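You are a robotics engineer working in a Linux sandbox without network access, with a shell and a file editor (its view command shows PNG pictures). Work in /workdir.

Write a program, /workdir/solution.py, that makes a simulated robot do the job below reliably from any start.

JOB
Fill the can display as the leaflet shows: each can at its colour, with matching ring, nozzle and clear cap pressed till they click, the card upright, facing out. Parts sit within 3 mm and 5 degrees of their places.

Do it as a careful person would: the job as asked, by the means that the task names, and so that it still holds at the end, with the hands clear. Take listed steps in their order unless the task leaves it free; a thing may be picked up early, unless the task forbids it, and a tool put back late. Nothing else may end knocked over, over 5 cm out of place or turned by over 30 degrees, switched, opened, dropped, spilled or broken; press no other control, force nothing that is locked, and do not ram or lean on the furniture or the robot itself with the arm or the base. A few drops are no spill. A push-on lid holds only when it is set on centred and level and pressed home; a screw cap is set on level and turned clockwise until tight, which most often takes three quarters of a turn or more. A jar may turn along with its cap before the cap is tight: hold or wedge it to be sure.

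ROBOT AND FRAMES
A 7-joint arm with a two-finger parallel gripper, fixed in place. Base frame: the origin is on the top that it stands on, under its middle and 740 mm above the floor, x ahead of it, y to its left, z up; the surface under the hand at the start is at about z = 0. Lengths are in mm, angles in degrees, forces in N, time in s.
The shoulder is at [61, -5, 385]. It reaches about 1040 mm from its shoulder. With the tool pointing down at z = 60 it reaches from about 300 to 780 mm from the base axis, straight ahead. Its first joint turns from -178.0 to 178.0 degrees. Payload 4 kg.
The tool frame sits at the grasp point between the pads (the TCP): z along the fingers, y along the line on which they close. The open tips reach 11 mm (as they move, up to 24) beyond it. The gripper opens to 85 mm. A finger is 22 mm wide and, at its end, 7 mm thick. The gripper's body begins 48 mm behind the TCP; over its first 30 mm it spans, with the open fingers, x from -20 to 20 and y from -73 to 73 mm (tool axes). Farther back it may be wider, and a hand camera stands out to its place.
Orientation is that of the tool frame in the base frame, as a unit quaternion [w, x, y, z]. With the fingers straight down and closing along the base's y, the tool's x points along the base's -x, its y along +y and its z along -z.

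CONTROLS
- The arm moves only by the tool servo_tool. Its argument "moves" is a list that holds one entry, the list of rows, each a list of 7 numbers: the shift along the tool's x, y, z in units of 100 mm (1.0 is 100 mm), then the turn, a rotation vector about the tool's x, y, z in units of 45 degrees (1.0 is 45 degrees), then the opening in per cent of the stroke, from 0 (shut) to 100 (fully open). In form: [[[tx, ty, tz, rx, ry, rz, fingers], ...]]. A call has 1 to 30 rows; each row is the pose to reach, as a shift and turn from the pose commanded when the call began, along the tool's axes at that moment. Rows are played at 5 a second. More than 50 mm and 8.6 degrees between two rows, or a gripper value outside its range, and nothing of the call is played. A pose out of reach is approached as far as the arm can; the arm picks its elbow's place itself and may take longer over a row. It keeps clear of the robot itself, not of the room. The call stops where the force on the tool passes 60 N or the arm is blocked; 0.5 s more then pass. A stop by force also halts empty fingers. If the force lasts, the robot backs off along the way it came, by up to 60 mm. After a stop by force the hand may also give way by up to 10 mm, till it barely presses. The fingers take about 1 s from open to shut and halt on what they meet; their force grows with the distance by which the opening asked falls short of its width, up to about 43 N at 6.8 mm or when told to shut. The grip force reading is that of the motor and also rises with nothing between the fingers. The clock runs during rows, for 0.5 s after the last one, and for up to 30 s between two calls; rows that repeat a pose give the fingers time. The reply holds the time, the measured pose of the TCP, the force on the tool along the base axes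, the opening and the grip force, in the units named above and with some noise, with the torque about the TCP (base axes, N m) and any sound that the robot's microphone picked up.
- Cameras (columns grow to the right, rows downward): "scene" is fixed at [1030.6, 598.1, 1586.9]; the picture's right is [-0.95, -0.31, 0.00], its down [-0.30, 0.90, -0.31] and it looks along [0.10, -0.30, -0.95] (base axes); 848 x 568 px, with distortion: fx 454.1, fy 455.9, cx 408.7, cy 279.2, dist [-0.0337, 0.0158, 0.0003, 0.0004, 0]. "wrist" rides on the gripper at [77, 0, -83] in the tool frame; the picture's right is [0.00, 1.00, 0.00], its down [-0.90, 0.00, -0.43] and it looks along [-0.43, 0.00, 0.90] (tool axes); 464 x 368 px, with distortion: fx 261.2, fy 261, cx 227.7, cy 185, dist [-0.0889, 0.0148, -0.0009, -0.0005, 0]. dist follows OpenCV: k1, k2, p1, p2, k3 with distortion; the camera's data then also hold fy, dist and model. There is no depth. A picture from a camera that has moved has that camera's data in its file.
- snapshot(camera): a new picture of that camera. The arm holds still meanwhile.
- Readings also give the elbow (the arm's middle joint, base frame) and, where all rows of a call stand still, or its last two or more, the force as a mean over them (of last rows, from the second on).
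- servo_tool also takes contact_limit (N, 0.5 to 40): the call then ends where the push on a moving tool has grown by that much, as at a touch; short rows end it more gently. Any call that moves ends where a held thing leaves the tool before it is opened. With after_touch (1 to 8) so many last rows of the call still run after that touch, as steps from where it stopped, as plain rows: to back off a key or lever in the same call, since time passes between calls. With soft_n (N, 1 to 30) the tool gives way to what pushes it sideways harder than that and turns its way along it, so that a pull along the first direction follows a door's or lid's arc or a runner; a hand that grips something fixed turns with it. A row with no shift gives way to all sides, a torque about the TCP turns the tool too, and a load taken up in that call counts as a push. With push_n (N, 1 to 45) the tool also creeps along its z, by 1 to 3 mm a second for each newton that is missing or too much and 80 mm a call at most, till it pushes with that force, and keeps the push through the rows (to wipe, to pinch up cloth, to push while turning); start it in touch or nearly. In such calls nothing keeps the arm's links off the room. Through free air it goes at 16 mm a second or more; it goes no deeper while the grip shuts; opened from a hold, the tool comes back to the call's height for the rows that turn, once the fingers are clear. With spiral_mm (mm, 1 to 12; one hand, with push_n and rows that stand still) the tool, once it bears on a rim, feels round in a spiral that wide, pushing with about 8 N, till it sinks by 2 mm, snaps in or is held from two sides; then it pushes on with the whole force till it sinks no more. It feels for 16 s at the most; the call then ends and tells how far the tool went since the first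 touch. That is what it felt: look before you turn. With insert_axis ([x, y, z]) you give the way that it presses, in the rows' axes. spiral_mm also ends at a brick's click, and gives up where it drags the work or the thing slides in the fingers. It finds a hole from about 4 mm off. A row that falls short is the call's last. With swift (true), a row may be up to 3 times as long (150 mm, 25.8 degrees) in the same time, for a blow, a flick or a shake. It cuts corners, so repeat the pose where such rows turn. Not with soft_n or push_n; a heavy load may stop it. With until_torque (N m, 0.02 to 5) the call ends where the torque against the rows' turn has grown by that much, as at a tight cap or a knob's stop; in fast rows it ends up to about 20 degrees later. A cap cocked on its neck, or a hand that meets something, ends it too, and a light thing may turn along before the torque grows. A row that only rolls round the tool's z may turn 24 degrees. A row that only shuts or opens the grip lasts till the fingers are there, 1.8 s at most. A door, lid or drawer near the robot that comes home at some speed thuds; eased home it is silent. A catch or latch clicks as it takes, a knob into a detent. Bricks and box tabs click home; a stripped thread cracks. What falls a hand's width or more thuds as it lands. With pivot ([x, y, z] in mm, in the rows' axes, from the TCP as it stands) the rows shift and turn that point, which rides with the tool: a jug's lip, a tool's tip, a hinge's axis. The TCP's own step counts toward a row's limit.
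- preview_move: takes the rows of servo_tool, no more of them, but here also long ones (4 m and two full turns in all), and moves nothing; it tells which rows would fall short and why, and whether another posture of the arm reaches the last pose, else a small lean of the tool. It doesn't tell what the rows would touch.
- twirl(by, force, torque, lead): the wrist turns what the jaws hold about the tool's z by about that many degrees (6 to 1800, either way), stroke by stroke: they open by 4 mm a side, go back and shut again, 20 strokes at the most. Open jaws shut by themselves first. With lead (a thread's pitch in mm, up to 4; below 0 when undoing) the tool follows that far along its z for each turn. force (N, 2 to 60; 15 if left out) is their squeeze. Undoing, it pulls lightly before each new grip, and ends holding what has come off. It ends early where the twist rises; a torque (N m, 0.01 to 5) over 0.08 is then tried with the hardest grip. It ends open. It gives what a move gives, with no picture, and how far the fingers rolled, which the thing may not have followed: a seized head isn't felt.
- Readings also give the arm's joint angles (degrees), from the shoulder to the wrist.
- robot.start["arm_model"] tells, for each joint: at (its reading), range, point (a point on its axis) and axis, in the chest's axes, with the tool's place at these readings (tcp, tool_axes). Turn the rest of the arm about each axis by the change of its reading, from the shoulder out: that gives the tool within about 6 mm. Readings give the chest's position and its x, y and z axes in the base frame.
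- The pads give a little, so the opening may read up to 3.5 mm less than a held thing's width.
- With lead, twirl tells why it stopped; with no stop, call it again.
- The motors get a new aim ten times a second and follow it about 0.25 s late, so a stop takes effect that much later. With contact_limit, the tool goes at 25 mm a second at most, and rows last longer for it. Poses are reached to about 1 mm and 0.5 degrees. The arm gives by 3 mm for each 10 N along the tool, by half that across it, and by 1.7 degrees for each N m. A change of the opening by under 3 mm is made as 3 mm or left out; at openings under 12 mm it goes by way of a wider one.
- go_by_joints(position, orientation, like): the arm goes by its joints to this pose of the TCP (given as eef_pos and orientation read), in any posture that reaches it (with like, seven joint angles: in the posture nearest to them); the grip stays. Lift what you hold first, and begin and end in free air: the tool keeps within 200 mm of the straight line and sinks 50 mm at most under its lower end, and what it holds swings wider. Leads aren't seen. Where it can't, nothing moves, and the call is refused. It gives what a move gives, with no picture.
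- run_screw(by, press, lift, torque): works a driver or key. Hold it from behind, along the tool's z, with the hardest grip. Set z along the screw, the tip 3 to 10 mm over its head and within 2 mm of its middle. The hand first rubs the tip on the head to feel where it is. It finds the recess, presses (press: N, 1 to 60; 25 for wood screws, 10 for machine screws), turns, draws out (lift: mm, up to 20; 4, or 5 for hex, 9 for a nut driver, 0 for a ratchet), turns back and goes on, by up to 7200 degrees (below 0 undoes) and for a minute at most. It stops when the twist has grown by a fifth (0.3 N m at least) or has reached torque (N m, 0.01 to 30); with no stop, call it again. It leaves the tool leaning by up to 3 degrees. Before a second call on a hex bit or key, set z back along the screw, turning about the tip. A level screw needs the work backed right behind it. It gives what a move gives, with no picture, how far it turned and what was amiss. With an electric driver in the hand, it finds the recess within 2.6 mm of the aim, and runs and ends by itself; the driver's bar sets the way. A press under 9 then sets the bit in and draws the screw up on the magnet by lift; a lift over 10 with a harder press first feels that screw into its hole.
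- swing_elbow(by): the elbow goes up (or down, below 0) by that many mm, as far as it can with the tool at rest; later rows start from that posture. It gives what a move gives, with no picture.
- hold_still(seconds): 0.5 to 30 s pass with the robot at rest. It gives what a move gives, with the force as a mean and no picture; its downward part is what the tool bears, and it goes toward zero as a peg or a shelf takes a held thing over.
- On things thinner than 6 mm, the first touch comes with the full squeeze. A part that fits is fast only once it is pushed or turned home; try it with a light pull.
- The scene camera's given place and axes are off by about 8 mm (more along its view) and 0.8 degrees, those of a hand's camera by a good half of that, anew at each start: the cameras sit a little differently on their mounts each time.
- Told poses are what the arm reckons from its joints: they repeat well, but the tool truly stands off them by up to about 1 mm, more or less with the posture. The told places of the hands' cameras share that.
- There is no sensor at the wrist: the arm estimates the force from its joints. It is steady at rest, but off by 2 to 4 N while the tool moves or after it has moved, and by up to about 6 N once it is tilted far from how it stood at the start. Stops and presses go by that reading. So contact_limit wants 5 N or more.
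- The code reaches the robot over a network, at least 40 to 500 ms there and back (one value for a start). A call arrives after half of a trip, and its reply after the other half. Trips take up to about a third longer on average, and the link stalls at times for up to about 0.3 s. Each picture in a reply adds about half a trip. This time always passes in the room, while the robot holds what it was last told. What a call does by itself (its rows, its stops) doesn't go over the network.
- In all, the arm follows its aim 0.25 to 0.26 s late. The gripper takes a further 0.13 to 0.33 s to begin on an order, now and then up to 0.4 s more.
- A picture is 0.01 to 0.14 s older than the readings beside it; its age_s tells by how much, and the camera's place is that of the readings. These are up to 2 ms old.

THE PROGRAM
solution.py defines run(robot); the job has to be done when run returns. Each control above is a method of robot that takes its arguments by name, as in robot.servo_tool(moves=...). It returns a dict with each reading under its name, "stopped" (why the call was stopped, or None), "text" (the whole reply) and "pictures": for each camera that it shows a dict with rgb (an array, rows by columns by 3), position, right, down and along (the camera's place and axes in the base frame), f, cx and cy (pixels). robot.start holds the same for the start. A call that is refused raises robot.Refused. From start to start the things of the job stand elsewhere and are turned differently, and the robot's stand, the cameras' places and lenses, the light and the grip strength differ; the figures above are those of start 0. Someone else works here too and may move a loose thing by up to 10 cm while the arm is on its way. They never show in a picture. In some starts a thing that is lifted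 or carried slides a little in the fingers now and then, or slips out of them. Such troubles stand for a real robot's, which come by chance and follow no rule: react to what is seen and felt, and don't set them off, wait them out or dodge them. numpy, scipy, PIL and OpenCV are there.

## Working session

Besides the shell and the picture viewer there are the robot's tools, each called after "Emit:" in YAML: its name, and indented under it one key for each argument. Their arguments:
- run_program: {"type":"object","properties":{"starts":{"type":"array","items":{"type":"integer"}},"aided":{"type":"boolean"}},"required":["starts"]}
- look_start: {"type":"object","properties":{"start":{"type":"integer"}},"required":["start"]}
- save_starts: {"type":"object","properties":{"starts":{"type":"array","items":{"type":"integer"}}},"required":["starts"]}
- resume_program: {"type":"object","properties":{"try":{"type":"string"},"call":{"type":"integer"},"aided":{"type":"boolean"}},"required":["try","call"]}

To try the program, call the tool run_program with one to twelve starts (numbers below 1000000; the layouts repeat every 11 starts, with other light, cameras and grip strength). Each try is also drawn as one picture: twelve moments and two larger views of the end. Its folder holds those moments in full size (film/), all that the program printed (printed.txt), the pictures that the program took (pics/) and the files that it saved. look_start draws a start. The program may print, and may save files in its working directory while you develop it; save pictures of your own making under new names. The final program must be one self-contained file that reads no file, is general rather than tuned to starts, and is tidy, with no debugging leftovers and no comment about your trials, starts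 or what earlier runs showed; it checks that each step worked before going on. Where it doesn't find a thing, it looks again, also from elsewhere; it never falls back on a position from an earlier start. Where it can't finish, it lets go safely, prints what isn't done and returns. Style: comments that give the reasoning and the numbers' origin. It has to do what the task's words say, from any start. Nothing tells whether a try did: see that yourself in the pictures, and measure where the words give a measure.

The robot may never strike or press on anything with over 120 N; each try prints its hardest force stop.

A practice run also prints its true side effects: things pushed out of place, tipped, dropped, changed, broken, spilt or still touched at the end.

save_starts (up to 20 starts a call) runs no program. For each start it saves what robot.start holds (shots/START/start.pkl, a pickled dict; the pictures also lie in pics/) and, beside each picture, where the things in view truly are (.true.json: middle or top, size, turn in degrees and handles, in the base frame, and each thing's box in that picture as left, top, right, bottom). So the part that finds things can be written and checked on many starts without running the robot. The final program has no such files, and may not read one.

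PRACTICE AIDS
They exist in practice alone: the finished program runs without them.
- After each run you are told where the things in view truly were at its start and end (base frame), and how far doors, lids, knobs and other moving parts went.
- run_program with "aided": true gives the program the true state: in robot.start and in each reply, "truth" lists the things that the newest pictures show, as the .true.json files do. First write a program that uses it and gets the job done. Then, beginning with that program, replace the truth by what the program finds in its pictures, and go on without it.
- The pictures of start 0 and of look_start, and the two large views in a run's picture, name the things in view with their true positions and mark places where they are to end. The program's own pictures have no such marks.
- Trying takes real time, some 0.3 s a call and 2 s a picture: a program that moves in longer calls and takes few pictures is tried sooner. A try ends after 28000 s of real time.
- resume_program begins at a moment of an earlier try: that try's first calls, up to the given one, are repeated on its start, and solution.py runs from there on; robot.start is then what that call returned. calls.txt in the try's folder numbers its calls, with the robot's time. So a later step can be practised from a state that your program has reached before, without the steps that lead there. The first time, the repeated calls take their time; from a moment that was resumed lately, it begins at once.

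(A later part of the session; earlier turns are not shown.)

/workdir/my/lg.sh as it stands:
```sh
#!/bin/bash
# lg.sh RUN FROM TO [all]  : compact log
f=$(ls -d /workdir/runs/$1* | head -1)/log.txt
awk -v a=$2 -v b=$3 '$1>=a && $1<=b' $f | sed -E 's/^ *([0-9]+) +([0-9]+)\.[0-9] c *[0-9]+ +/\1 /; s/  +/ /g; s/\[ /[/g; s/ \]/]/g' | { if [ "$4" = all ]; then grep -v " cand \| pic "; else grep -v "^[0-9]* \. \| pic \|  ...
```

Emit:
run_program:
  starts: [88,89,90,91,92,93,94,95,96,97,98,99]
  aided: false

```text
start 88: the program ran to its end; ended at 978 s after 578 calls; force stops 0; side effects: none; picture: runs/040_start88/film.png
truly, at the start (base frame, mm): can display holder middle [505.0, 114.0, 15.0], turned -30.0 degrees; red pocket can middle [406.0, -227.0, 71.0], turned 144.0 degrees; yellow pocket can middle [510.0, -186.0, 71.0], turned -177.0 degrees; green pocket can middle [414.0, -133.0, 71.0], turned -153.0 degrees; blue pocket can middle [551.0, -112.0, 71.0], turned -168.0 degrees; display card middle [603.0, -178.0, 41.0], turned 83.0 degrees; red colour ring middle [538.0, 316.0, 14.0], turned 101.0 degrees; spray nozzle middle [605.0, 412.0, 16.0], turned 90.0 degrees; clear overcap middle [619.0, 516.0, 28.0], turned 80.0 degrees; yellow colour ring middle [366.0, 293.0, 6.0], turned 81.0 degrees; spray nozzle middle [528.0, 412.0, 16.0], turned 90.0 degrees; clear overcap middle [534.0, 460.0, 28.0], turned 177.0 degrees; green colour ring middle [653.0, 432.0, 11.0], turned -86.0 degrees; spray nozzle middle [500.0, 415.0, 16.0], turned 170.0 degrees; clear overcap middle [384.0, 565.0, 20.0], turned 106.0 degrees; blue colour ring middle [464.0, 327.0, 14.0], turned 139.0 degrees
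truly, at the end (base frame, mm): can display holder middle [506.0, 114.0, 15.0], turned -30.0 degrees; red pocket can middle [421.0, 184.0, 71.0], turned -146.0 degrees; yellow pocket can middle [484.0, 148.0, 71.0], turned -157.0 degrees; green pocket can middle [546.0, 112.0, 71.0], turned -124.0 degrees; blue pocket can middle [608.0, 75.0, 71.0], turned -140.0 degrees; display card middle [486.0, 80.0, 41.0], turned -30.0 degrees; red colour ring middle [421.0, 184.0, 118.0], turned 104.0 degrees; spray nozzle middle [608.0, 75.0, 134.0], turned 70.0 degrees; clear overcap middle [608.0, 75.0, 128.0], turned 44.0 degrees; yellow colour ring middle [484.0, 148.0, 118.0], turned 9.0 degrees; spray nozzle middle [546.0, 112.0, 134.0], turned 27.0 degrees; clear overcap middle [546.0, 112.0, 128.0], turned 142.0 degrees; green colour ring middle [546.0, 112.0, 118.0], turned -11.0 degrees; spray nozzle middle [484.0, 148.0, 134.0], turned 167.0 degrees; clear overcap middle [484.0, 148.0, 128.0], turned 60.0 degrees; blue colour ring middle [608.0, 75.0, 118.0], turned 122.0 degrees
The display is filled.

start 89: the program ran to its end; ended at 1851 s after 850 calls; force stops 0; side effects: none; picture: runs/040_start89/film.png
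truly, at the start (base frame, mm): can display holder middle [682.0, 90.0, 15.0], turned 124.0 degrees; red pocket can middle [806.0, -217.0, 71.0], turned -42.0 degrees; yellow pocket can middle [874.0, -147.0, 71.0], turned -116.0 degrees; green pocket can middle [656.0, -76.0, 22.0], turned -136.0 degrees; blue pocket can middle [787.0, -94.0, 71.0], turned -129.0 degrees; display card middle [909.0, -89.0, 41.0], turned 135.0 degrees; red colour ring middle [506.0, 250.0, 14.0], turned 57.0 degrees; clear overcap middle [467.0, 406.0, 28.0], turned 160.0 degrees; yellow colour ring middle [415.0, 88.0, 14.0], turned 93.0 degrees; clear overcap middle [407.0, 346.0, 28.0], turned -92.0 degrees; green colour ring middle [571.0, 285.0, 14.0], turned 135.0 degrees; clear overcap middle [298.0, 317.0, 20.0], turned -173.0 degrees; blue colour ring middle [455.0, 196.0, 14.0], turned -60.0 degrees; clear overcap middle [276.0, 98.0, 20.0], turned -36.0 degrees; can display leaflet middle [420.0, -182.0, 133.0], turned 127.0 degrees; can board middle [845.0, -152.0, 10.0], turned 135.0 degrees
truly, at the end (base frame, mm): can display holder middle [683.0, 90.0, 15.0], turned 124.0 degrees; red pocket can middle [728.0, -10.0, 71.0], turned -21.0 degrees; yellow pocket can middle [688.0, 50.0, 71.0], turned -148.0 degrees; green pocket can middle [648.0, 109.0, 71.0], turned 68.0 degrees; blue pocket can middle [608.0, 169.0, 71.0], turned -127.0 degrees; display card middle [715.0, 112.0, 41.0], turned 124.0 degrees; red colour ring middle [728.0, -10.0, 118.0], turned 79.0 degrees; spray nozzle middle [608.0, 169.0, 134.0], turned 118.0 degrees; clear overcap middle [608.0, 169.0, 128.0], turned 98.0 degrees; yellow colour ring middle [688.0, 50.0, 118.0], turned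 79.0 degrees; spray nozzle middle [648.0, 109.0, 134.0], turned 106.0 degrees; clear overcap middle [648.0, 109.0, 128.0], turned -139.0 degrees; green colour ring middle [648.0, 109.0, 118.0], turned 109.0 degrees; spray nozzle middle [688.0, 50.0, 134.0], turned 111.0 degrees; clear overcap middle [688.0, 50.0, 128.0], turned 101.0 degrees; blue colour ring middle [608.0, 169.0, 118.0], turned -38.0 degrees
truly, parts that move: first print browser page turns from -55 (shut) to 55 (open) degrees: -44 at the start, -44 to -44 on the way, -44 at the end
the cap slipped out of the fingers; trying again
the cap is no longer where it was; trying again
the cap slipped out of the fingers; trying again
The display is filled.

start 90: the program ran to its end; ended at 1247 s after 600 calls; force stops 0; side effects: none; picture: runs/040_start90/film.png
truly, at the start (base frame, mm): can display holder middle [656.0, 69.0, 15.0], turned 23.0 degrees; red pocket can middle [778.0, -256.0, 71.0], turned 157.0 degrees; yellow pocket can middle [881.0, -172.0, 71.0], turned -46.0 degrees; green pocket can middle [743.0, -154.0, 71.0], turned -139.0 degrees; blue pocket can middle [787.0, -73.0, 71.0], turned -101.0 degrees; display card middle [898.0, -73.0, 41.0], turned 131.0 degrees; red colour ring middle [568.0, 200.0, 6.0], turned 72.0 degrees; spray nozzle middle [526.0, 330.0, 16.0], turned 135.0 degrees; clear overcap middle [453.0, 411.0, 28.0], turned 47.0 degrees; yellow colour ring middle [438.0, 87.0, 11.0], turned -14.0 degrees; spray nozzle middle [458.0, 235.0, 16.0], turned -43.0 degrees; clear overcap middle [356.0, 372.0, 20.0], turned 61.0 degrees; green colour ring middle [595.0, 267.0, 14.0], turned -142.0 degrees; spray nozzle middle [417.0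, 222.0, 16.0], turned 135.0 degrees; clear overcap middle [244.0, 238.0, 23.0], turned 69.0 degrees; blue colour ring middle [479.0, 148.0, 14.0], turned 142.0 degrees
truly, at the end (base frame, mm): can display holder middle [656.0, 69.0, 15.0], turned 23.0 degrees; red pocket can middle [550.0, 44.0, 71.0], turned -146.0 degrees; yellow pocket can middle [617.0, 71.0, 71.0], turned -144.0 degrees; green pocket can middle [683.0, 100.0, 71.0], turned -120.0 degrees; blue pocket can middle [749.0, 127.0, 71.0], turned -89.0 degrees; display card middle [672.0, 31.0, 41.0], turned 23.0 degrees; red colour ring middle [550.0, 44.0, 118.0], turned 142.0 degrees; spray nozzle middle [749.0, 127.0, 134.0], turned 108.0 degrees; clear overcap middle [749.0, 127.0, 128.0], turned 8.0 degrees; yellow colour ring middle [617.0, 71.0, 118.0], turned 53.0 degrees; spray nozzle middle [683.0, 100.0, 134.0], turned -66.0 degrees; clear overcap middle [683.0, 100.0, 128.0], turned 16.0 degrees; green colour ring middle [683.0, 100.0, 118.0], turned -159.0 degrees; spray nozzle middle [617.0, 71.0, 134.0], turned 115.0 degrees; clear overcap middle [617.0, 71.0, 128.0], turned 70.0 degrees; blue colour ring middle [749.0, 127.0, 118.0], turned 142.0 degrees
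The display is filled.

start 91: the program ran to its end; ended at 1143 s after 550 calls; force stops 0; side effects: none; picture: runs/040_start91/film.png
truly, at the start (base frame, mm): can display holder middle [517.0, 191.0, 15.0], turned 173.0 degrees; red pocket can middle [699.0, -146.0, 71.0], turned 173.0 degrees; yellow pocket can middle [775.0, -70.0, 71.0], turned 113.0 degrees; green pocket can middle [616.0, -49.0, 71.0], turned -137.0 degrees; blue pocket can middle [664.0, 2.0, 71.0], turned 79.0 degrees; display card middle [768.0, 36.0, 41.0], turned 133.0 degrees; red colour ring middle [375.0, 372.0, 14.0], turned 135.0 degrees; spray nozzle middle [384.0, 472.0, 16.0], turned 135.0 degrees; clear overcap middle [173.0, 462.0, 20.0], turned -32.0 degrees; yellow colour ring middle [266.0, 263.0, 14.0], turned 135.0 degrees; spray nozzle middle [322.0, 449.0, 16.0], turned -38.0 degrees; clear overcap middle [278.0, 470.0, 28.0], turned 135.0 degrees; green colour ring middle [449.0, 453.0, 14.0], turned -109.0 degrees; spray nozzle middle [270.0, 354.0, 16.0], turned 67.0 degrees; clear overcap middle [314.0, 530.0, 28.0], turned -164.0 degrees; blue colour ring middle [321.0, 318.0, 14.0], turned 135.0 degrees
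truly, at the end (base frame, mm): can display holder middle [517.0, 192.0, 15.0], turned 173.0 degrees; red pocket can middle [623.0, 161.0, 71.0], turned -154.0 degrees; yellow pocket can middle [551.0, 170.0, 71.0], turned 142.0 degrees; green pocket can middle [480.0, 178.0, 71.0], turned -122.0 degrees; blue pocket can middle [408.0, 187.0, 71.0], turned 102.0 degrees; display card middle [522.0, 231.0, 41.0], turned 173.0 degrees; red colour ring middle [623.0, 161.0, 118.0], turned 116.0 degrees; spray nozzle middle [408.0, 187.0, 134.0], turned 97.0 degrees; clear overcap middle [551.0, 170.0, 128.0], turned -93.0 degrees; yellow colour ring middle [551.0, 170.0, 118.0], turned 113.0 degrees; spray nozzle middle [480.0, 178.0, 134.0], turned 3.0 degrees; clear overcap middle [480.0, 178.0, 128.0], turned 98.0 degrees; green colour ring middle [480.0, 178.0, 118.0], turned -134.0 degrees; spray nozzle middle [551.0, 170.0, 134.0], turned 27.0 degrees; clear overcap middle [408.0, 187.0, 128.0], turned 158.0 degrees; blue colour ring middle [408.0, 187.0, 118.0], turned 127.0 degrees
The display is filled.

start 92: the program ran to its end; ended at 3188 s after 1528 calls; force stops 0; side effects: none; picture: runs/040_start92/film.png
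truly, at the start (base frame, mm): can display holder middle [557.0, 90.0, 15.0], turned 141.0 degrees; red pocket can middle [763.0, -201.0, 71.0], turned 144.0 degrees; yellow pocket can middle [820.0, -102.0, 71.0], turned -136.0 degrees; green pocket can middle [684.0, -85.0, 71.0], turned 131.0 degrees; blue pocket can middle [761.0, -42.0, 71.0], turned -136.0 degrees; display card middle [851.0, -13.0, 41.0], turned 134.0 degrees; red colour ring middle [456.0, 266.0, 14.0], turned -95.0 degrees; spray nozzle middle [380.0, 405.0, 16.0], turned -117.0 degrees; clear overcap middle [323.0, 421.0, 28.0], turned -65.0 degrees; yellow colour ring middle [337.0, 193.0, 14.0], turned 135.0 degrees; spray nozzle middle [365.0, 342.0, 16.0], turned 5.0 degrees; clear overcap middle [351.0, 504.0, 20.0], turned -123.0 degrees; green colour ring middle [525.0, 340.0, 14.0], turned 41.0 degrees; spray nozzle middle [352.0, 280.0, 16.0], turned -172.0 degrees; clear overcap middle [204.0, 358.0, 20.0], turned 63.0 degrees; blue colour ring middle [390.0, 237.0, 14.0], turned -129.0 degrees
truly, at the end (base frame, mm): can display holder middle [557.0, 90.0, 15.0], turned 141.0 degrees; red pocket can middle [630.0, 8.0, 71.0], turned 169.0 degrees; yellow pocket can middle [573.0, 54.0, 71.0], turned -133.0 degrees; green pocket can middle [518.0, 100.0, 71.0], turned 150.0 degrees; blue pocket can middle [461.0, 145.0, 71.0], turned -123.0 degrees; display card middle [851.0, -13.0, 41.0], turned 134.0 degrees; red colour ring middle [456.0, 266.0, 14.0], turned -95.0 degrees; spray nozzle middle [380.0, 405.0, 16.0], turned -117.0 degrees; clear overcap middle [323.0, 421.0, 28.0], turned -65.0 degrees; yellow colour ring middle [337.0, 193.0, 14.0], turned 135.0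 degrees; spray nozzle middle [365.0, 342.0, 16.0], turned 5.0 degrees; clear overcap middle [351.0, 504.0, 20.0], turned -123.0 degrees; green colour ring middle [525.0, 340.0, 14.0], turned 41.0 degrees; spray nozzle middle [352.0, 280.0, 16.0], turned -172.0 degrees; clear overcap middle [204.0, 358.0, 20.0], turned 63.0 degrees; blue colour ring middle [390.0, 237.0, 14.0], turned -129.0 degrees
the yellow can is no longer where it was; trying again
the yellow ring cannot be made out; trying again
the yellow ring cannot be made out; trying again
the yellow ring cannot be made out; trying again
the yellow ring cannot be made out; trying again
the yellow ring cannot be made out; trying again
the yellow ring cannot be made out; trying again
the yellow ring cannot be made out; trying again
the yellow ring cannot be made out; trying again
the yellow ring cannot be made out; trying again
the yellow ring cannot be made out; trying again
Stopped: too many troubles.
Not done: red ring, yellow ring, green ring, blue ring, nozzle, nozzle, nozzle, nozzle, cap, cap, cap, cap, card.

start 93: the program ran to its end; ended at 1496 s after 813 calls; force stops 0; side effects: none; picture: runs/040_start93/film.png
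truly, at the start (base frame, mm): can display holder middle [622.0, 51.0, 15.0], turned -8.0 degrees; red pocket can middle [819.0, -225.0, 71.0], turned 79.0 degrees; yellow pocket can middle [889.0, -305.0, 63.0], turned 169.0 degrees; green pocket can middle [741.0, -165.0, 71.0], turned 121.0 degrees; blue pocket can middle [790.0, -103.0, 71.0], turned 162.0 degrees; display card middle [896.0, -50.0, 41.0], turned 138.0 degrees; red colour ring middle [511.0, 221.0, 14.0], turned 17.0 degrees; spray nozzle middle [526.0, 330.0, 16.0], turned 135.0 degrees; clear overcap middle [432.0, 406.0, 26.0], turned -29.0 degrees; yellow colour ring middle [383.0, 117.0, 14.0], turned 27.0 degrees; spray nozzle middle [501.0, 296.0, 16.0], turned -47.0 degrees; clear overcap middle [296.0, 313.0, 20.0], turned -146.0 degrees; green colour ring middle [628.0, 283.0, 10.0], turned 44.0 degrees; spray nozzle middle [422.0, 197.0, 16.0], turned 162.0 degrees; clear overcap middle [363.0, 257.0, 28.0], turned 49.0 degrees; blue colour ring middle [448.0, 151.0, 14.0], turned -83.0 degrees
truly, at the end (base frame, mm): can display holder middle [622.0, 51.0, 15.0], turned -8.0 degrees; red pocket can middle [518.0, 83.0, 71.0], turned -38.0 degrees; yellow pocket can middle [590.0, 73.0, 71.0], turned 170.0 degrees; green pocket can middle [661.0, 64.0, 71.0], turned 123.0 degrees; blue pocket can middle [732.0, 54.0, 71.0], turned 173.0 degrees; display card middle [617.0, 10.0, 41.0], turned -8.0 degrees; red colour ring middle [518.0, 83.0, 118.0], turned -10.0 degrees; spray nozzle middle [732.0, 54.0, 134.0], turned 100.0 degrees; clear overcap middle [732.0, 54.0, 128.0], turned -158.0 degrees; yellow colour ring middle [590.0, 73.0, 118.0], turned -97.0 degrees; spray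 nozzle middle [661.0, 64.0, 134.0], turned -68.0 degrees; clear overcap middle [590.0, 73.0, 128.0], turned 132.0 degrees; green colour ring middle [661.0, 64.0, 118.0], turned 54.0 degrees; spray nozzle middle [590.0, 73.0, 135.0], turned 150.0 degrees; clear overcap middle [661.0, 64.0, 128.0], turned 19.0 degrees; blue colour ring middle [732.0, 54.0, 118.0], turned -65.0 degrees
the yellow ring is no longer where it was; trying again
the nozzle is no longer where it was; trying again
The display is filled.

start 94: the program ran to its end; ended at 1093 s after 593 calls; force stops 0; side effects: none; picture: runs/040_start94/film.png
truly, at the start (base frame, mm): can display holder middle [362.0, 320.0, 15.0], turned -172.0 degrees; red pocket can middle [254.0, 0.0, 71.0], turned -35.0 degrees; yellow pocket can middle [356.0, 13.0, 71.0], turned 172.0 degrees; green pocket can middle [273.0, 140.0, 71.0], turned -53.0 degrees; blue pocket can middle [353.0, 144.0, 71.0], turned 148.0 degrees; display card middle [446.0, 43.0, 41.0], turned 82.0 degrees; red colour ring middle [401.0, 561.0, 14.0], turned 88.0 degrees; spray nozzle middle [455.0, 612.0, 16.0], turned 90.0 degrees; clear overcap middle [292.0, 761.0, 20.0], turned -63.0 degrees; yellow colour ring middle [215.0, 527.0, 14.0], turned -49.0 degrees; spray nozzle middle [378.0, 612.0, 16.0], turned 90.0 degrees; clear overcap middle [379.0, 686.0, 28.0], turned 90.0 degrees; green colour ring middle [502.0, 549.0, 11.0], turned 165.0 degrees; spray nozzle middle [301.0, 612.0, 16.0], turned 90.0 degrees; clear overcap middle [452.0, 683.0, 28.0], turned -146.0 degrees; blue colour ring middle [301.0, 548.0, 14.0], turned 90.0 degrees
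truly, at the end (base frame, mm): can display holder middle [362.0, 320.0, 15.0], turned -172.0 degrees; red pocket can middle [471.0, 318.0, 71.0], turned 20.0 degrees; yellow pocket can middle [400.0, 307.0, 71.0], turned -152.0 degrees; green pocket can middle [329.0, 298.0, 71.0], turned -28.0 degrees; blue pocket can middle [257.0, 287.0, 71.0], turned 158.0 degrees; display card middle [355.0, 359.0, 41.0], turned -172.0 degrees; red colour ring middle [471.0, 318.0, 118.0], turned 53.0 degrees; spray nozzle middle [257.0, 287.0, 134.0], turned 84.0 degrees; clear overcap middle [257.0, 287.0, 128.0], turned 108.0 degrees; yellow colour ring middle [400.0, 307.0, 118.0], turned -92.0 degrees; spray nozzle middle [329.0, 298.0, 134.0], turned 76.0 degrees; clear overcap middle [400.0, 307.0, 128.0], turned 78.0 degrees; green colour ring middle [329.0, 298.0, 118.0], turned 39.0 degrees; spray nozzle middle [400.0, 307.0, 134.0], turned 61.0 degrees; clear overcap middle [329.0, 298.0, 128.0], turned -41.0 degrees; blue colour ring middle [257.0, 287.0, 118.0], turned 83.0 degrees
The display is filled.

start 95: the program ran to its end; ended at 1214 s after 688 calls; force stops 0; side effects: none; picture: runs/040_start95/film.png
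truly, at the start (base frame, mm): can display holder middle [384.0, 344.0, 15.0], turned 71.0 degrees; red pocket can middle [281.0, -119.0, 22.0], turned -179.0 degrees; yellow pocket can middle [363.0, -72.0, 63.0], turned 46.0 degrees; green pocket can middle [267.0, 132.0, 71.0], turned 137.0 degrees; blue pocket can middle [392.0, 132.0, 71.0], turned 112.0 degrees; display card middle [441.0, 49.0, 41.0], turned 87.0 degrees; red colour ring middle [364.0, 550.0, 14.0], turned -74.0 degrees; spray nozzle middle [456.0, 612.0, 16.0], turned 90.0 degrees; clear overcap middle [415.0, 759.0, 20.0], turned 4.0 degrees; yellow colour ring middle [225.0, 548.0, 14.0], turned 90.0 degrees; spray nozzle middle [369.0, 617.0, 16.0], turned 145.0 degrees; clear overcap middle [456.0, 693.0, 28.0], turned 5.0 degrees; green colour ring middle [456.0, 548.0, 14.0], turned 90.0 degrees; spray nozzle middle [302.0, 612.0, 16.0], turned 90.0 degrees; clear overcap middle [254.0, 676.0, 28.0], turned -45.0 degrees; blue colour ring middle [302.0, 548.0, 14.0], turned 90.0 degrees
truly, at the end (base frame, mm): can display holder middle [384.0, 344.0, 15.0], turned 71.0 degrees; red pocket can middle [333.0, 248.0, 71.0], turned -129.0 degrees; yellow pocket can middle [356.0, 316.0, 71.0], turned 103.0 degrees; green pocket can middle [379.0, 384.0, 71.0], turned 167.0 degrees; blue pocket can middle [402.0, 452.0, 71.0], turned 154.0 degrees; display card middle [422.0, 332.0, 41.0], turned 71.0 degrees; red colour ring middle [333.0, 248.0, 118.0], turned -92.0 degrees; spray nozzle middle [402.0, 452.0, 134.0], turned 87.0 degrees; clear overcap middle [402.0, 452.0, 128.0], turned 25.0 degrees; yellow colour ring middle [356.0, 316.0, 118.0], turned 56.0 degrees; spray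 nozzle middle [379.0, 384.0, 134.0], turned 142.0 degrees; clear overcap middle [379.0, 384.0, 128.0], turned 139.0 degrees; green colour ring middle [379.0, 384.0, 118.0], turned 92.0 degrees; spray nozzle middle [356.0, 316.0, 134.0], turned 61.0 degrees; clear overcap middle [356.0, 316.0, 128.0], turned -72.0 degrees; blue colour ring middle [402.0, 452.0, 118.0], turned 116.0 degrees
The display is filled.

start 96: the program ran to its end; ended at 1176 s after 598 calls; force stops 0; side effects: none; picture: runs/040_start96/film.png
truly, at the start (base frame, mm): can display holder middle [655.0, 55.0, 15.0], turned -112.0 degrees; red pocket can middle [822.0, -254.0, 71.0], turned -3.0 degrees; yellow pocket can middle [878.0, -170.0, 71.0], turned 26.0 degrees; green pocket can middle [719.0, -143.0, 71.0], turned 118.0 degrees; blue pocket can middle [770.0, -80.0, 71.0], turned 101.0 degrees; display card middle [867.0, -50.0, 41.0], turned 144.0 degrees; red colour ring middle [541.0, 241.0, 14.0], turned -13.0 degrees; spray nozzle middle [526.0, 331.0, 16.0], turned 135.0 degrees; clear overcap middle [425.0, 437.0, 20.0], turned 101.0 degrees; yellow colour ring middle [428.0, 76.0, 10.0], turned 149.0 degrees; spray nozzle middle [431.0, 266.0, 16.0], turned -141.0 degrees; clear overcap middle [419.0, 328.0, 28.0], turned 135.0 degrees; green colour ring middle [623.0, 285.0, 11.0], turned -120.0 degrees; spray nozzle middle [448.0, 199.0, 16.0], turned -63.0 degrees; clear overcap middle [251.0, 249.0, 20.0], turned -97.0 degrees; blue colour ring middle [530.0, 139.0, 6.0], turned -53.0 degrees
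truly, at the end (base frame, mm): can display holder middle [655.0, 55.0, 15.0], turned -112.0 degrees; red pocket can middle [713.0, 148.0, 71.0], turned 29.0 degrees; yellow pocket can middle [686.0, 81.0, 71.0], turned 87.0 degrees; green pocket can middle [658.0, 15.0, 71.0], turned 126.0 degrees; blue pocket can middle [631.0, -52.0, 71.0], turned 135.0 degrees; display card middle [618.0, 70.0, 41.0], turned -112.0 degrees; red colour ring middle [713.0, 148.0, 118.0], turned -38.0 degrees; spray nozzle middle [631.0, -52.0, 134.0], turned 139.0 degrees; clear overcap middle [631.0, -52.0, 128.0], turned 78.0 degrees; yellow colour ring middle [686.0, 81.0, 118.0], turned -161.0 degrees; spray nozzle middle [658.0, 15.0, 134.0], turned 139.0 degrees; clear overcap middle [658.0, 15.0, 128.0], turned 122.0 degrees; green colour ring middle [658.0, 15.0, 118.0], turned -112.0 degrees; spray nozzle middle [686.0, 81.0, 134.0], turned -83.0 degrees; clear overcap middle [686.0, 81.0, 128.0], turned -116.0 degrees; blue colour ring middle [631.0, -52.0, 118.0], turned -56.0 degrees
The display is filled.

start 97: the program ran to its end; ended at 1679 s after 812 calls; force stops 0; side effects: none; picture: runs/040_start97/film.png
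truly, at the start (base frame, mm): can display holder middle [592.0, 116.0, 15.0], turned -150.0 degrees; red pocket can middle [822.0, -307.0, 22.0], turned 43.0 degrees; yellow pocket can middle [833.0, -211.0, 63.0], turned -49.0 degrees; green pocket can middle [677.0, -131.0, 71.0], turned 142.0 degrees; blue pocket can middle [748.0, -48.0, 71.0], turned -135.0 degrees; display card middle [838.0, -18.0, 41.0], turned 135.0 degrees; red colour ring middle [446.0, 301.0, 14.0], turned 135.0 degrees; spray nozzle middle [438.0, 421.0, 16.0], turned -150.0 degrees; clear overcap middle [392.0, 471.0, 28.0], turned -150.0 degrees; yellow colour ring middle [360.0, 118.0, 6.0], turned 42.0 degrees; spray nozzle middle [383.0, 378.0, 16.0], turned 49.0 degrees; clear overcap middle [268.0, 392.0, 25.0], turned 12.0 degrees; green colour ring middle [517.0, 408.0, 10.0], turned 34.0 degrees; spray nozzle middle [366.0, 282.0, 16.0], turned 131.0 degrees; clear overcap middle [180.0, 344.0, 20.0], turned -179.0 degrees; blue colour ring middle [400.0, 203.0, 12.0], turned -24.0 degrees
truly, at the end (base frame, mm): can display holder middle [592.0, 117.0, 15.0], turned -150.0 degrees; red pocket can middle [695.0, 155.0, 71.0], turned 60.0 degrees; yellow pocket can middle [632.0, 119.0, 71.0], turned 18.0 degrees; green pocket can middle [569.0, 82.0, 71.0], turned 177.0 degrees; blue pocket can middle [508.0, 46.0, 71.0], turned -132.0 degrees; display card middle [572.0, 151.0, 41.0], turned -150.0 degrees; red colour ring middle [695.0, 155.0, 118.0], turned -62.0 degrees; spray nozzle middle [508.0, 46.0, 134.0], turned 111.0 degrees; clear overcap middle [508.0, 46.0, 128.0], turned 14.0 degrees; yellow colour ring middle [632.0, 119.0, 118.0], turned 77.0 degrees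; spray nozzle middle [569.0, 82.0, 134.0], turned 22.0 degrees; clear overcap middle [569.0, 82.0, 128.0], turned -105.0 degrees; green colour ring middle [569.0, 82.0, 118.0], turned 2.0 degrees; spray nozzle middle [632.0, 119.0, 134.0], turned 99.0 degrees; clear overcap middle [632.0, 119.0, 128.0], turned 130.0 degrees; blue colour ring middle [508.0, 46.0, 118.0], turned 13.0 degrees
the red ring slipped out of the fingers; trying again
the red ring slipped out of the fingers; trying again
the cap slipped out of the fingers; trying again
the cap slipped out of the fingers; trying again
The display is filled.

start 98: the program ran to its end; ended at 1313 s after 697 calls; force stops 0; side effects: none; picture: runs/040_start98/film.png
truly, at the start (base frame, mm): can display holder middle [461.0, -103.0, 15.0], turned 123.0 degrees; red pocket can middle [191.0, -244.0, 71.0], turned -101.0 degrees; yellow pocket can middle [120.0, -306.0, 63.0], turned -113.0 degrees; green pocket can middle [260.0, -205.0, 71.0], turned 137.0 degrees; blue pocket can middle [321.0, -240.0, 71.0], turned -19.0 degrees; display card middle [354.0, -351.0, 41.0], turned 47.0 degrees; red colour ring middle [635.0, 33.0, 14.0], turned -23.0 degrees; spray nozzle middle [755.0, 40.0, 16.0], turned 45.0 degrees; clear overcap middle [805.0, 142.0, 28.0], turned -173.0 degrees; yellow colour ring middle [546.0, 158.0, 14.0], turned 45.0 degrees; spray nozzle middle [741.0, 95.0, 16.0], turned -28.0 degrees; clear overcap middle [674.0, 223.0, 28.0], turned 60.0 degrees; green colour ring middle [675.0, -30.0, 11.0], turned 19.0 degrees; spray nozzle middle [649.0, 171.0, 16.0], turned -73.0 degrees; clear overcap middle [769.0, 245.0, 20.0], turned -171.0 degrees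; blue colour ring middle [600.0, 118.0, 14.0], turned -134.0 degrees
truly, at the end (base frame, mm): can display holder middle [462.0, -103.0, 15.0], turned 123.0 degrees; red pocket can middle [505.0, -204.0, 71.0], turned -43.0 degrees; yellow pocket can middle [466.0, -143.0, 71.0], turned -69.0 degrees; green pocket can middle [427.0, -83.0, 71.0], turned 165.0 degrees; blue pocket can middle [388.0, -22.0, 71.0], turned -3.0 degrees; display card middle [495.0, -82.0, 41.0], turned 123.0 degrees; red colour ring middle [505.0, -204.0, 118.0], turned -41.0 degrees; spray nozzle middle [388.0, -22.0, 134.0], turned 49.0 degrees; clear overcap middle [388.0, -22.0, 128.0], turned 65.0 degrees; yellow colour ring middle [466.0, -143.0, 118.0], turned 32.0 degrees; spray nozzle middle [427.0, -83.0, 134.0], turned -46.0 degrees; clear overcap middle [466.0, -143.0, 128.0], turned 18.0 degrees; green colour ring middle [427.0, -83.0, 118.0], turned -37.0 degrees; spray nozzle middle [505.0, -204.0, 134.0], turned -170.0 degrees; clear overcap middle [427.0, -83.0, 128.0], turned 98.0 degrees; blue colour ring middle [388.0, -22.0, 118.0], turned -139.0 degrees
The display is filled.

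start 99: the program ran to its end; ended at 1057 s after 600 calls; force stops 0; side effects: none; picture: runs/040_start99/film.png
truly, at the start (base frame, mm): can display holder middle [505.0, 114.0, 15.0], turned -30.0 degrees; red pocket can middle [406.0, -227.0, 71.0], turned 144.0 degrees; yellow pocket can middle [510.0, -186.0, 71.0], turned -177.0 degrees; green pocket can middle [414.0, -133.0, 71.0], turned -153.0 degrees; blue pocket can middle [551.0, -112.0, 71.0], turned -168.0 degrees; display card middle [603.0, -178.0, 41.0], turned 83.0 degrees; red colour ring middle [538.0, 316.0, 14.0], turned 101.0 degrees; spray nozzle middle [605.0, 412.0, 16.0], turned 90.0 degrees; clear overcap middle [619.0, 516.0, 28.0], turned 80.0 degrees; yellow colour ring middle [366.0, 293.0, 6.0], turned 81.0 degrees; spray nozzle middle [528.0, 412.0, 16.0], turned 90.0 degrees; clear overcap middle [534.0, 460.0, 28.0], turned 177.0 degrees; green colour ring middle [653.0, 432.0, 11.0], turned -86.0 degrees; spray nozzle middle [500.0, 415.0, 16.0], turned 170.0 degrees; clear overcap middle [384.0, 565.0, 20.0], turned 106.0 degrees; blue colour ring middle [464.0, 327.0, 14.0], turned 139.0 degrees
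truly, at the end (base frame, mm): can display holder middle [506.0, 114.0, 15.0], turned -30.0 degrees; red pocket can middle [422.0, 185.0, 71.0], turned -159.0 degrees; yellow pocket can middle [484.0, 148.0, 71.0], turned -159.0 degrees; green pocket can middle [546.0, 112.0, 71.0], turned -116.0 degrees; blue pocket can middle [608.0, 75.0, 71.0], turned -135.0 degrees; display card middle [485.0, 79.0, 41.0], turned -30.0 degrees; red colour ring middle [422.0, 185.0, 118.0], turned 91.0 degrees; spray nozzle middle [608.0, 75.0, 134.0], turned 66.0 degrees; clear overcap middle [608.0, 75.0, 128.0], turned 41.0 degrees; yellow colour ring middle [484.0, 148.0, 118.0], turned 16.0 degrees; spray nozzle middle [546.0, 112.0, 134.0], turned 24.0 degrees; clear overcap middle [546.0, 112.0, 128.0], turned 149.0 degrees; green colour ring middle [546.0, 112.0, 118.0], turned -12.0 degrees; spray nozzle middle [484.0, 148.0, 134.0], turned 168.0 degrees; clear overcap middle [484.0, 148.0, 128.0], turned 61.0 degrees; blue colour ring middle [608.0, 75.0, 118.0], turned 113.0 degrees
The display is filled.
```

```bash
cd /workdir/my; grep -n "SURVEY" ../runs/040_start92/log.txt | cut -c20-120; grep "PART" ../runs/040_start92/log.txt | cut -c1-80; W=150 ./lg.sh 040_start92 130 260 | head -50; grep " cand " ../runs/040_start92/log.txt | sed -n 30,60p | cut -c1-120
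```

```text
73  SURVEY holder [558.1  91.4  15. ] t0 y141 
73  SURVEY red can [ 764.6 -200.7   70.5] t0 y-0 
73  SURVEY yellow can [ 820.8 -100.2   70.5] t0 y-6 
73  SURVEY green can [684.8 -83.9  70.5] t0 y-4 
73  SURVEY blue can [762.5 -41.3  70.5] t0 y-0 
73  SURVEY red ring [456.9 267.3  14. ] t0 y0 
73  SURVEY yellow ring [336.3 200.9  14. ] t0 y-3 
73  SURVEY green ring [526.2 341.3  14. ] t0 y1 
73  SURVEY blue ring [390.1 237.8  14. ] t0 y4 
73  SURVEY nozzle [233.6 288.2  16. ] t0 y1 
73  SURVEY nozzle [353.  280.1  16. ] t0 y-1 
73  SURVEY nozzle [365.6 342.5  16. ] t0 y1 
73  SURVEY nozzle [380.4 405.8  16. ] t0 y1 
73  SURVEY cap [204.9 359.6  19.5] t0 y1 
73  SURVEY cap [350.8 505.3  19.5] t0 y-1 
73  SURVEY cap [206.9 166.8  19.5] t0 y1 
73  SURVEY cap [324.9 423.2  30.7] t9 y4 
73  SURVEY card [853.3 -11.6  40.5] t0 y134 
73  SURVEY lost []
  49  140.8 c  73  #### PART green can green
  72  210.3 c  75  #### PART blue can blue
  97  257.3 c  76  #### PART red can red
 121  303.1 c  78  #### PART yellow can yellow
 162  400.8 c  80  #### PART yellow ring yellow
130 place yellow can [818.6 -100.1 70.5] t0 y-1 pres 0.07 1.00
133 !! TROUBLE the yellow can is no longer where it was
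134 > pick yellow can
135 > inspect yellow can
139 = yellow can [820.2 -100.4 70.5] t0 y-3 pres [0.52, 0.8]
139 take c0.4 [819. -100.2 98.9] lean10 head-191 q [-7. 72. 0. 25. 1. 74. -4.]
142 place yellow can [818.4 -100.1 70.5] t0 y-3 pres 0.06 1.00
145 place yellow can [818.4 -100. 70.5] t0 y-2 pres -0.15 1.00
147 took [-14.7 -0. 89.9] pitch 170.2
148 > deliver yellow can True
148 bring True [574.6 54.8 99.1] lean10 head-189 q [8. 39. 0. 101. 5. 31. -21.]
151 gripfit [-0. 0.] p0 s[199.] | [0. -10.] p0 s[304.] | [-5.4 3.5] p-0 s[594.] | [-6.9 7.9] p3 s[423.]
153 gripfit [0. 0.] p0 s[211.] | [-0. 4.7] p0 s[226.] | [-3.7 9.5] p-0 s[263.] | [-7.3 9.7] p2 s[384.]
153 grip [-14.7 -0. 89.9] pitch 170.2 yellow can [575.6 55.3 137.3] t0 y171 
153 display True holder [558.8 91.2 15.] t0 y141 pres 0.99 0.74
153 > insert yellow can
155 gripfit [0. -0.] p0 s[292.] | [0. -10.] p0 s[411.] | [-5.4 3.5] p0 s[684.] | [-4.7 3.6] p-0 s[695.]
157 gripfit [0. 0.] p0 s[183.] | [0. -10.] p0 s[297.] | [-5.3 3.4] p0 s[597.] | [-6.3 4.5] p3 s[402.]
157 grip [-8.9 0. 87.5] pitch 170.2 yellow can [580.8 53.5 107.6] t0 y171 
157 display True holder [558.9 91. 15.] t0 y141 pres 1.00 0.69
159 > leave yellow can True
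162 display True holder [559.1 91.8 15.] t0 y141 pres 1.00 0.72
162 #### PART yellow ring yellow
162 > pick yellow ring
163 > inspect yellow ring
168 find ['yellow ring [337.3 194.5 14.] t0 y5 ']
172 find ['yellow ring None']
172 > search yellow ring
178 find ['yellow ring None']
182 find ['yellow ring None']
186 find ['yellow ring None']
190 find ['yellow ring None']
194 find ['yellow ring None']
198 find ['yellow ring None']
202 find ['yellow ring None']
207 find ['yellow ring None']
212 find ['yellow ring None']
218 find ['yellow ring None']
224 find ['yellow ring None']
228 find ['yellow ring None']
233 find ['yellow ring None']
237 find ['yellow ring None']
241 find ['yellow ring None']
245 find ['yellow ring None']
249 find ['yellow ring None']
256 find ['yellow ring [335.2 199.2 14.] t0 y-0 ']
260 find ['yellow ring [337.3 194.5 14.] t0 y-4 ']
  47  106.0 c  40      cand nozzle [809. -43.  13.] t90 s192 p0.51 v4.0
  49  140.8 c  43      cand red can [ 765. -201.   70.] t1 s2141 p0.80 v4.0
  49  140.8 c  46      cand yellow can [820. -99.  72.] t2 s1273 p0.60 v3.8
  49  140.8 c  50      cand green can [685. -84.  70.] t0 s1322 p0.71 v2.9
  49  140.8 c  52      cand blue can [763. -41.  71.] t0 s1253 p0.72 v3.7
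  49  140.8 c  53      cand blue can [407. 282.  28.] t63 s779 p0.32 v4.0
  49  140.8 c  55      cand card [853. -11.  43.] t2 s1822 p0.94 v3.4
  49  140.8 c  55      cand card [853. -12.  43.] t2 s1776 p0.90 v4.0
  49  140.8 c  59      cand red ring [457. 267.  14.] t1 s1205 p1.00 v4.0
  49  140.8 c  60      cand yellow ring [339. 200.  16.] t14 s818 p0.59 v3.3
  49  140.8 c  62      cand green ring [526. 342.  15.] t2 s1181 p0.99 v4.0
  49  140.8 c  63      cand blue ring [390. 238.  15.] t1 s928 p0.97 v3.5
  49  140.8 c  65      cand cap [204. 360.  19.] t4 s646 p0.92 v3.7
  49  140.8 c  65      cand cap [206. 167.  19.] t2 s631 p0.86 v3.9
  49  140.8 c  65      cand cap [351. 506.  19.] t1 s614 p0.88 v3.7
  49  140.8 c  66      cand cap [325. 423.  31.] t9 s993 p0.94 v4.0
  49  140.8 c  66      cand cap [ 915. -447.   24.] t87 s309 p0.55 v3.7
  49  140.8 c  67      cand cap [ 985. -361.   29.] t30 s201 p0.54 v3.0
  49  140.8 c  67      cand cap [1039. -322.   19.] t74 s228 p0.56 v3.6
  49  140.8 c  67      cand cap [355. 636.  26.] t109 s220 p0.76 v2.0
  49  140.8 c  68      cand cap [356. 635.  28.] t109 s222 p0.76 v2.0
  49  140.8 c  68      cand cap [338. 260.  26.] t26 s386 p0.34 v3.7
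  49  140.8 c  70      cand nozzle [234. 288.  16.] t0 s798 p0.95 v4.0
  49  140.8 c  70      cand nozzle [366. 343.  17.] t0 s703 p0.91 v4.0
  49  140.8 c  70      cand nozzle [380. 406.  16.] t0 s789 p1.00 v4.0
  49  140.8 c  70      cand nozzle [353. 280.  16.] t0 s661 p0.94 v4.0
  49  140.8 c  71      cand nozzle [ 883. -471.    4.] t90 s196 p0.68 v4.0
  49  140.8 c  71      cand nozzle [ 437. -580.   -2.] t90 s213 p0.36 v3.6
  49  140.8 c  71      cand nozzle [ 850. -495.   13.] t90 s180 p0.53 v4.0
  49  140.8 c  71      cand nozzle [761.  14.  11.] t90 s272 p0.57 v3.7
  49  140.8 c  72      cand nozzle [ 972. -373.   10.] t90 s130 p0.40 v4.0
```

```bash
cd /workdir/my && for s in 88 89 90 91 93 94 95 96 97 98 99; do echo "== $s $(tail -1 ../runs/040_start$s/log.txt | cut -c1-20)"; grep "TROUBLE\|> search\|find_again\|press_home\|display False\|> set_down" ../runs/040_start$s/log.txt | sed -E 's/^ *([0-9]+) +([0-9]+)\.[0-9] c *[0-9]+ +/\1 /; s/  +/ /g' | cut -c1-130; done; grep "PART" ../runs/040_start93/log.txt | cut -c1-80
```

```text
== 88  578  977.8 c 106  E
223 > press_home blue ring
269 > press_home red ring
== 89  850 1850.5 c 220  E
45 > search card
268 > press_home red ring
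511 > find_again card
511 > search card
566 !! TROUBLE the cap slipped out of the fingers
567 > search cap
588 !! TROUBLE the cap is no longer where it was
613 > set_down cap
630 > find_again card
630 > search card
686 > set_down cap
687 !! TROUBLE the cap slipped out of the fingers
688 > search cap
700 > find_again card
700 > search card
823 > set_down card
== 90  600 1247.1 c  99  E
245 > press_home red ring
574 > set_down card
== 91  550 1143.0 c 104  E
== 93  813 1496.0 c 120  E
185 !! TROUBLE the yellow ring is no longer where it was
354 > set_down red ring
441 !! TROUBLE the nozzle is no longer where it was
467 > set_down nozzle
496 > set_down nozzle
788 > set_down card
== 94  593 1092.8 c  96  E
193 > press_home yellow ring
254 > press_home blue ring
== 95  688 1214.4 c 102  E
176 > set_down red can
399 > press_home green ring
== 96  598 1175.9 c  72  E
390 > find_again cap
571 > set_down card
== 97  812 1679.0 c 202  E
147 > set_down red can
263 !! TROUBLE the red ring slipped out of the fingers
264 > search red ring
290 > set_down red ring
325 !! TROUBLE the red ring slipped out of the fingers
326 > search red ring
631 !! TROUBLE the cap slipped out of the fingers
632 > search cap
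658 > set_down cap
681 !! TROUBLE the cap slipped out of the fingers
682 > search cap
710 > set_down cap
739 > set_down cap
788 > set_down card
== 98  697 1312.8 c 100  E
239 > set_down yellow ring
294 > press_home yellow ring
673 > set_down card
== 99  600 1056.7 c 104  E
  56  161.0 c  71  #### PART green can green
  83  240.5 c  73  #### PART blue can blue
 114  297.1 c  75  #### PART red can red
 142  371.2 c  76  #### PART yellow can yellow
 175  442.1 c  79  #### PART yellow ring yellow
 228  529.7 c  82  #### PART blue ring blue
 263  585.9 c  83  #### PART red ring red
 390  769.7 c  89  #### PART green ring green
 423  819.3 c  90  #### PART nozzle red
 530 1038.4 c 106  #### PART nozzle yellow
 563 1087.6 c 108  #### PART nozzle green
 594 1135.5 c 110  #### PART nozzle blue
 626 1184.4 c 111  #### PART cap red
 658 1234.0 c 112  #### PART cap yellow
 689 1284.8 c 114  #### PART cap green
 720 1333.0 c 116  #### PART cap blue
 767 1410.6 c 118  #### PART card None
```

```bash
cd /workdir/my && python ov.py 040_start92 120-172 4 && ls ../runs/040_start92/pics | wc -l
```

```text
1340
```

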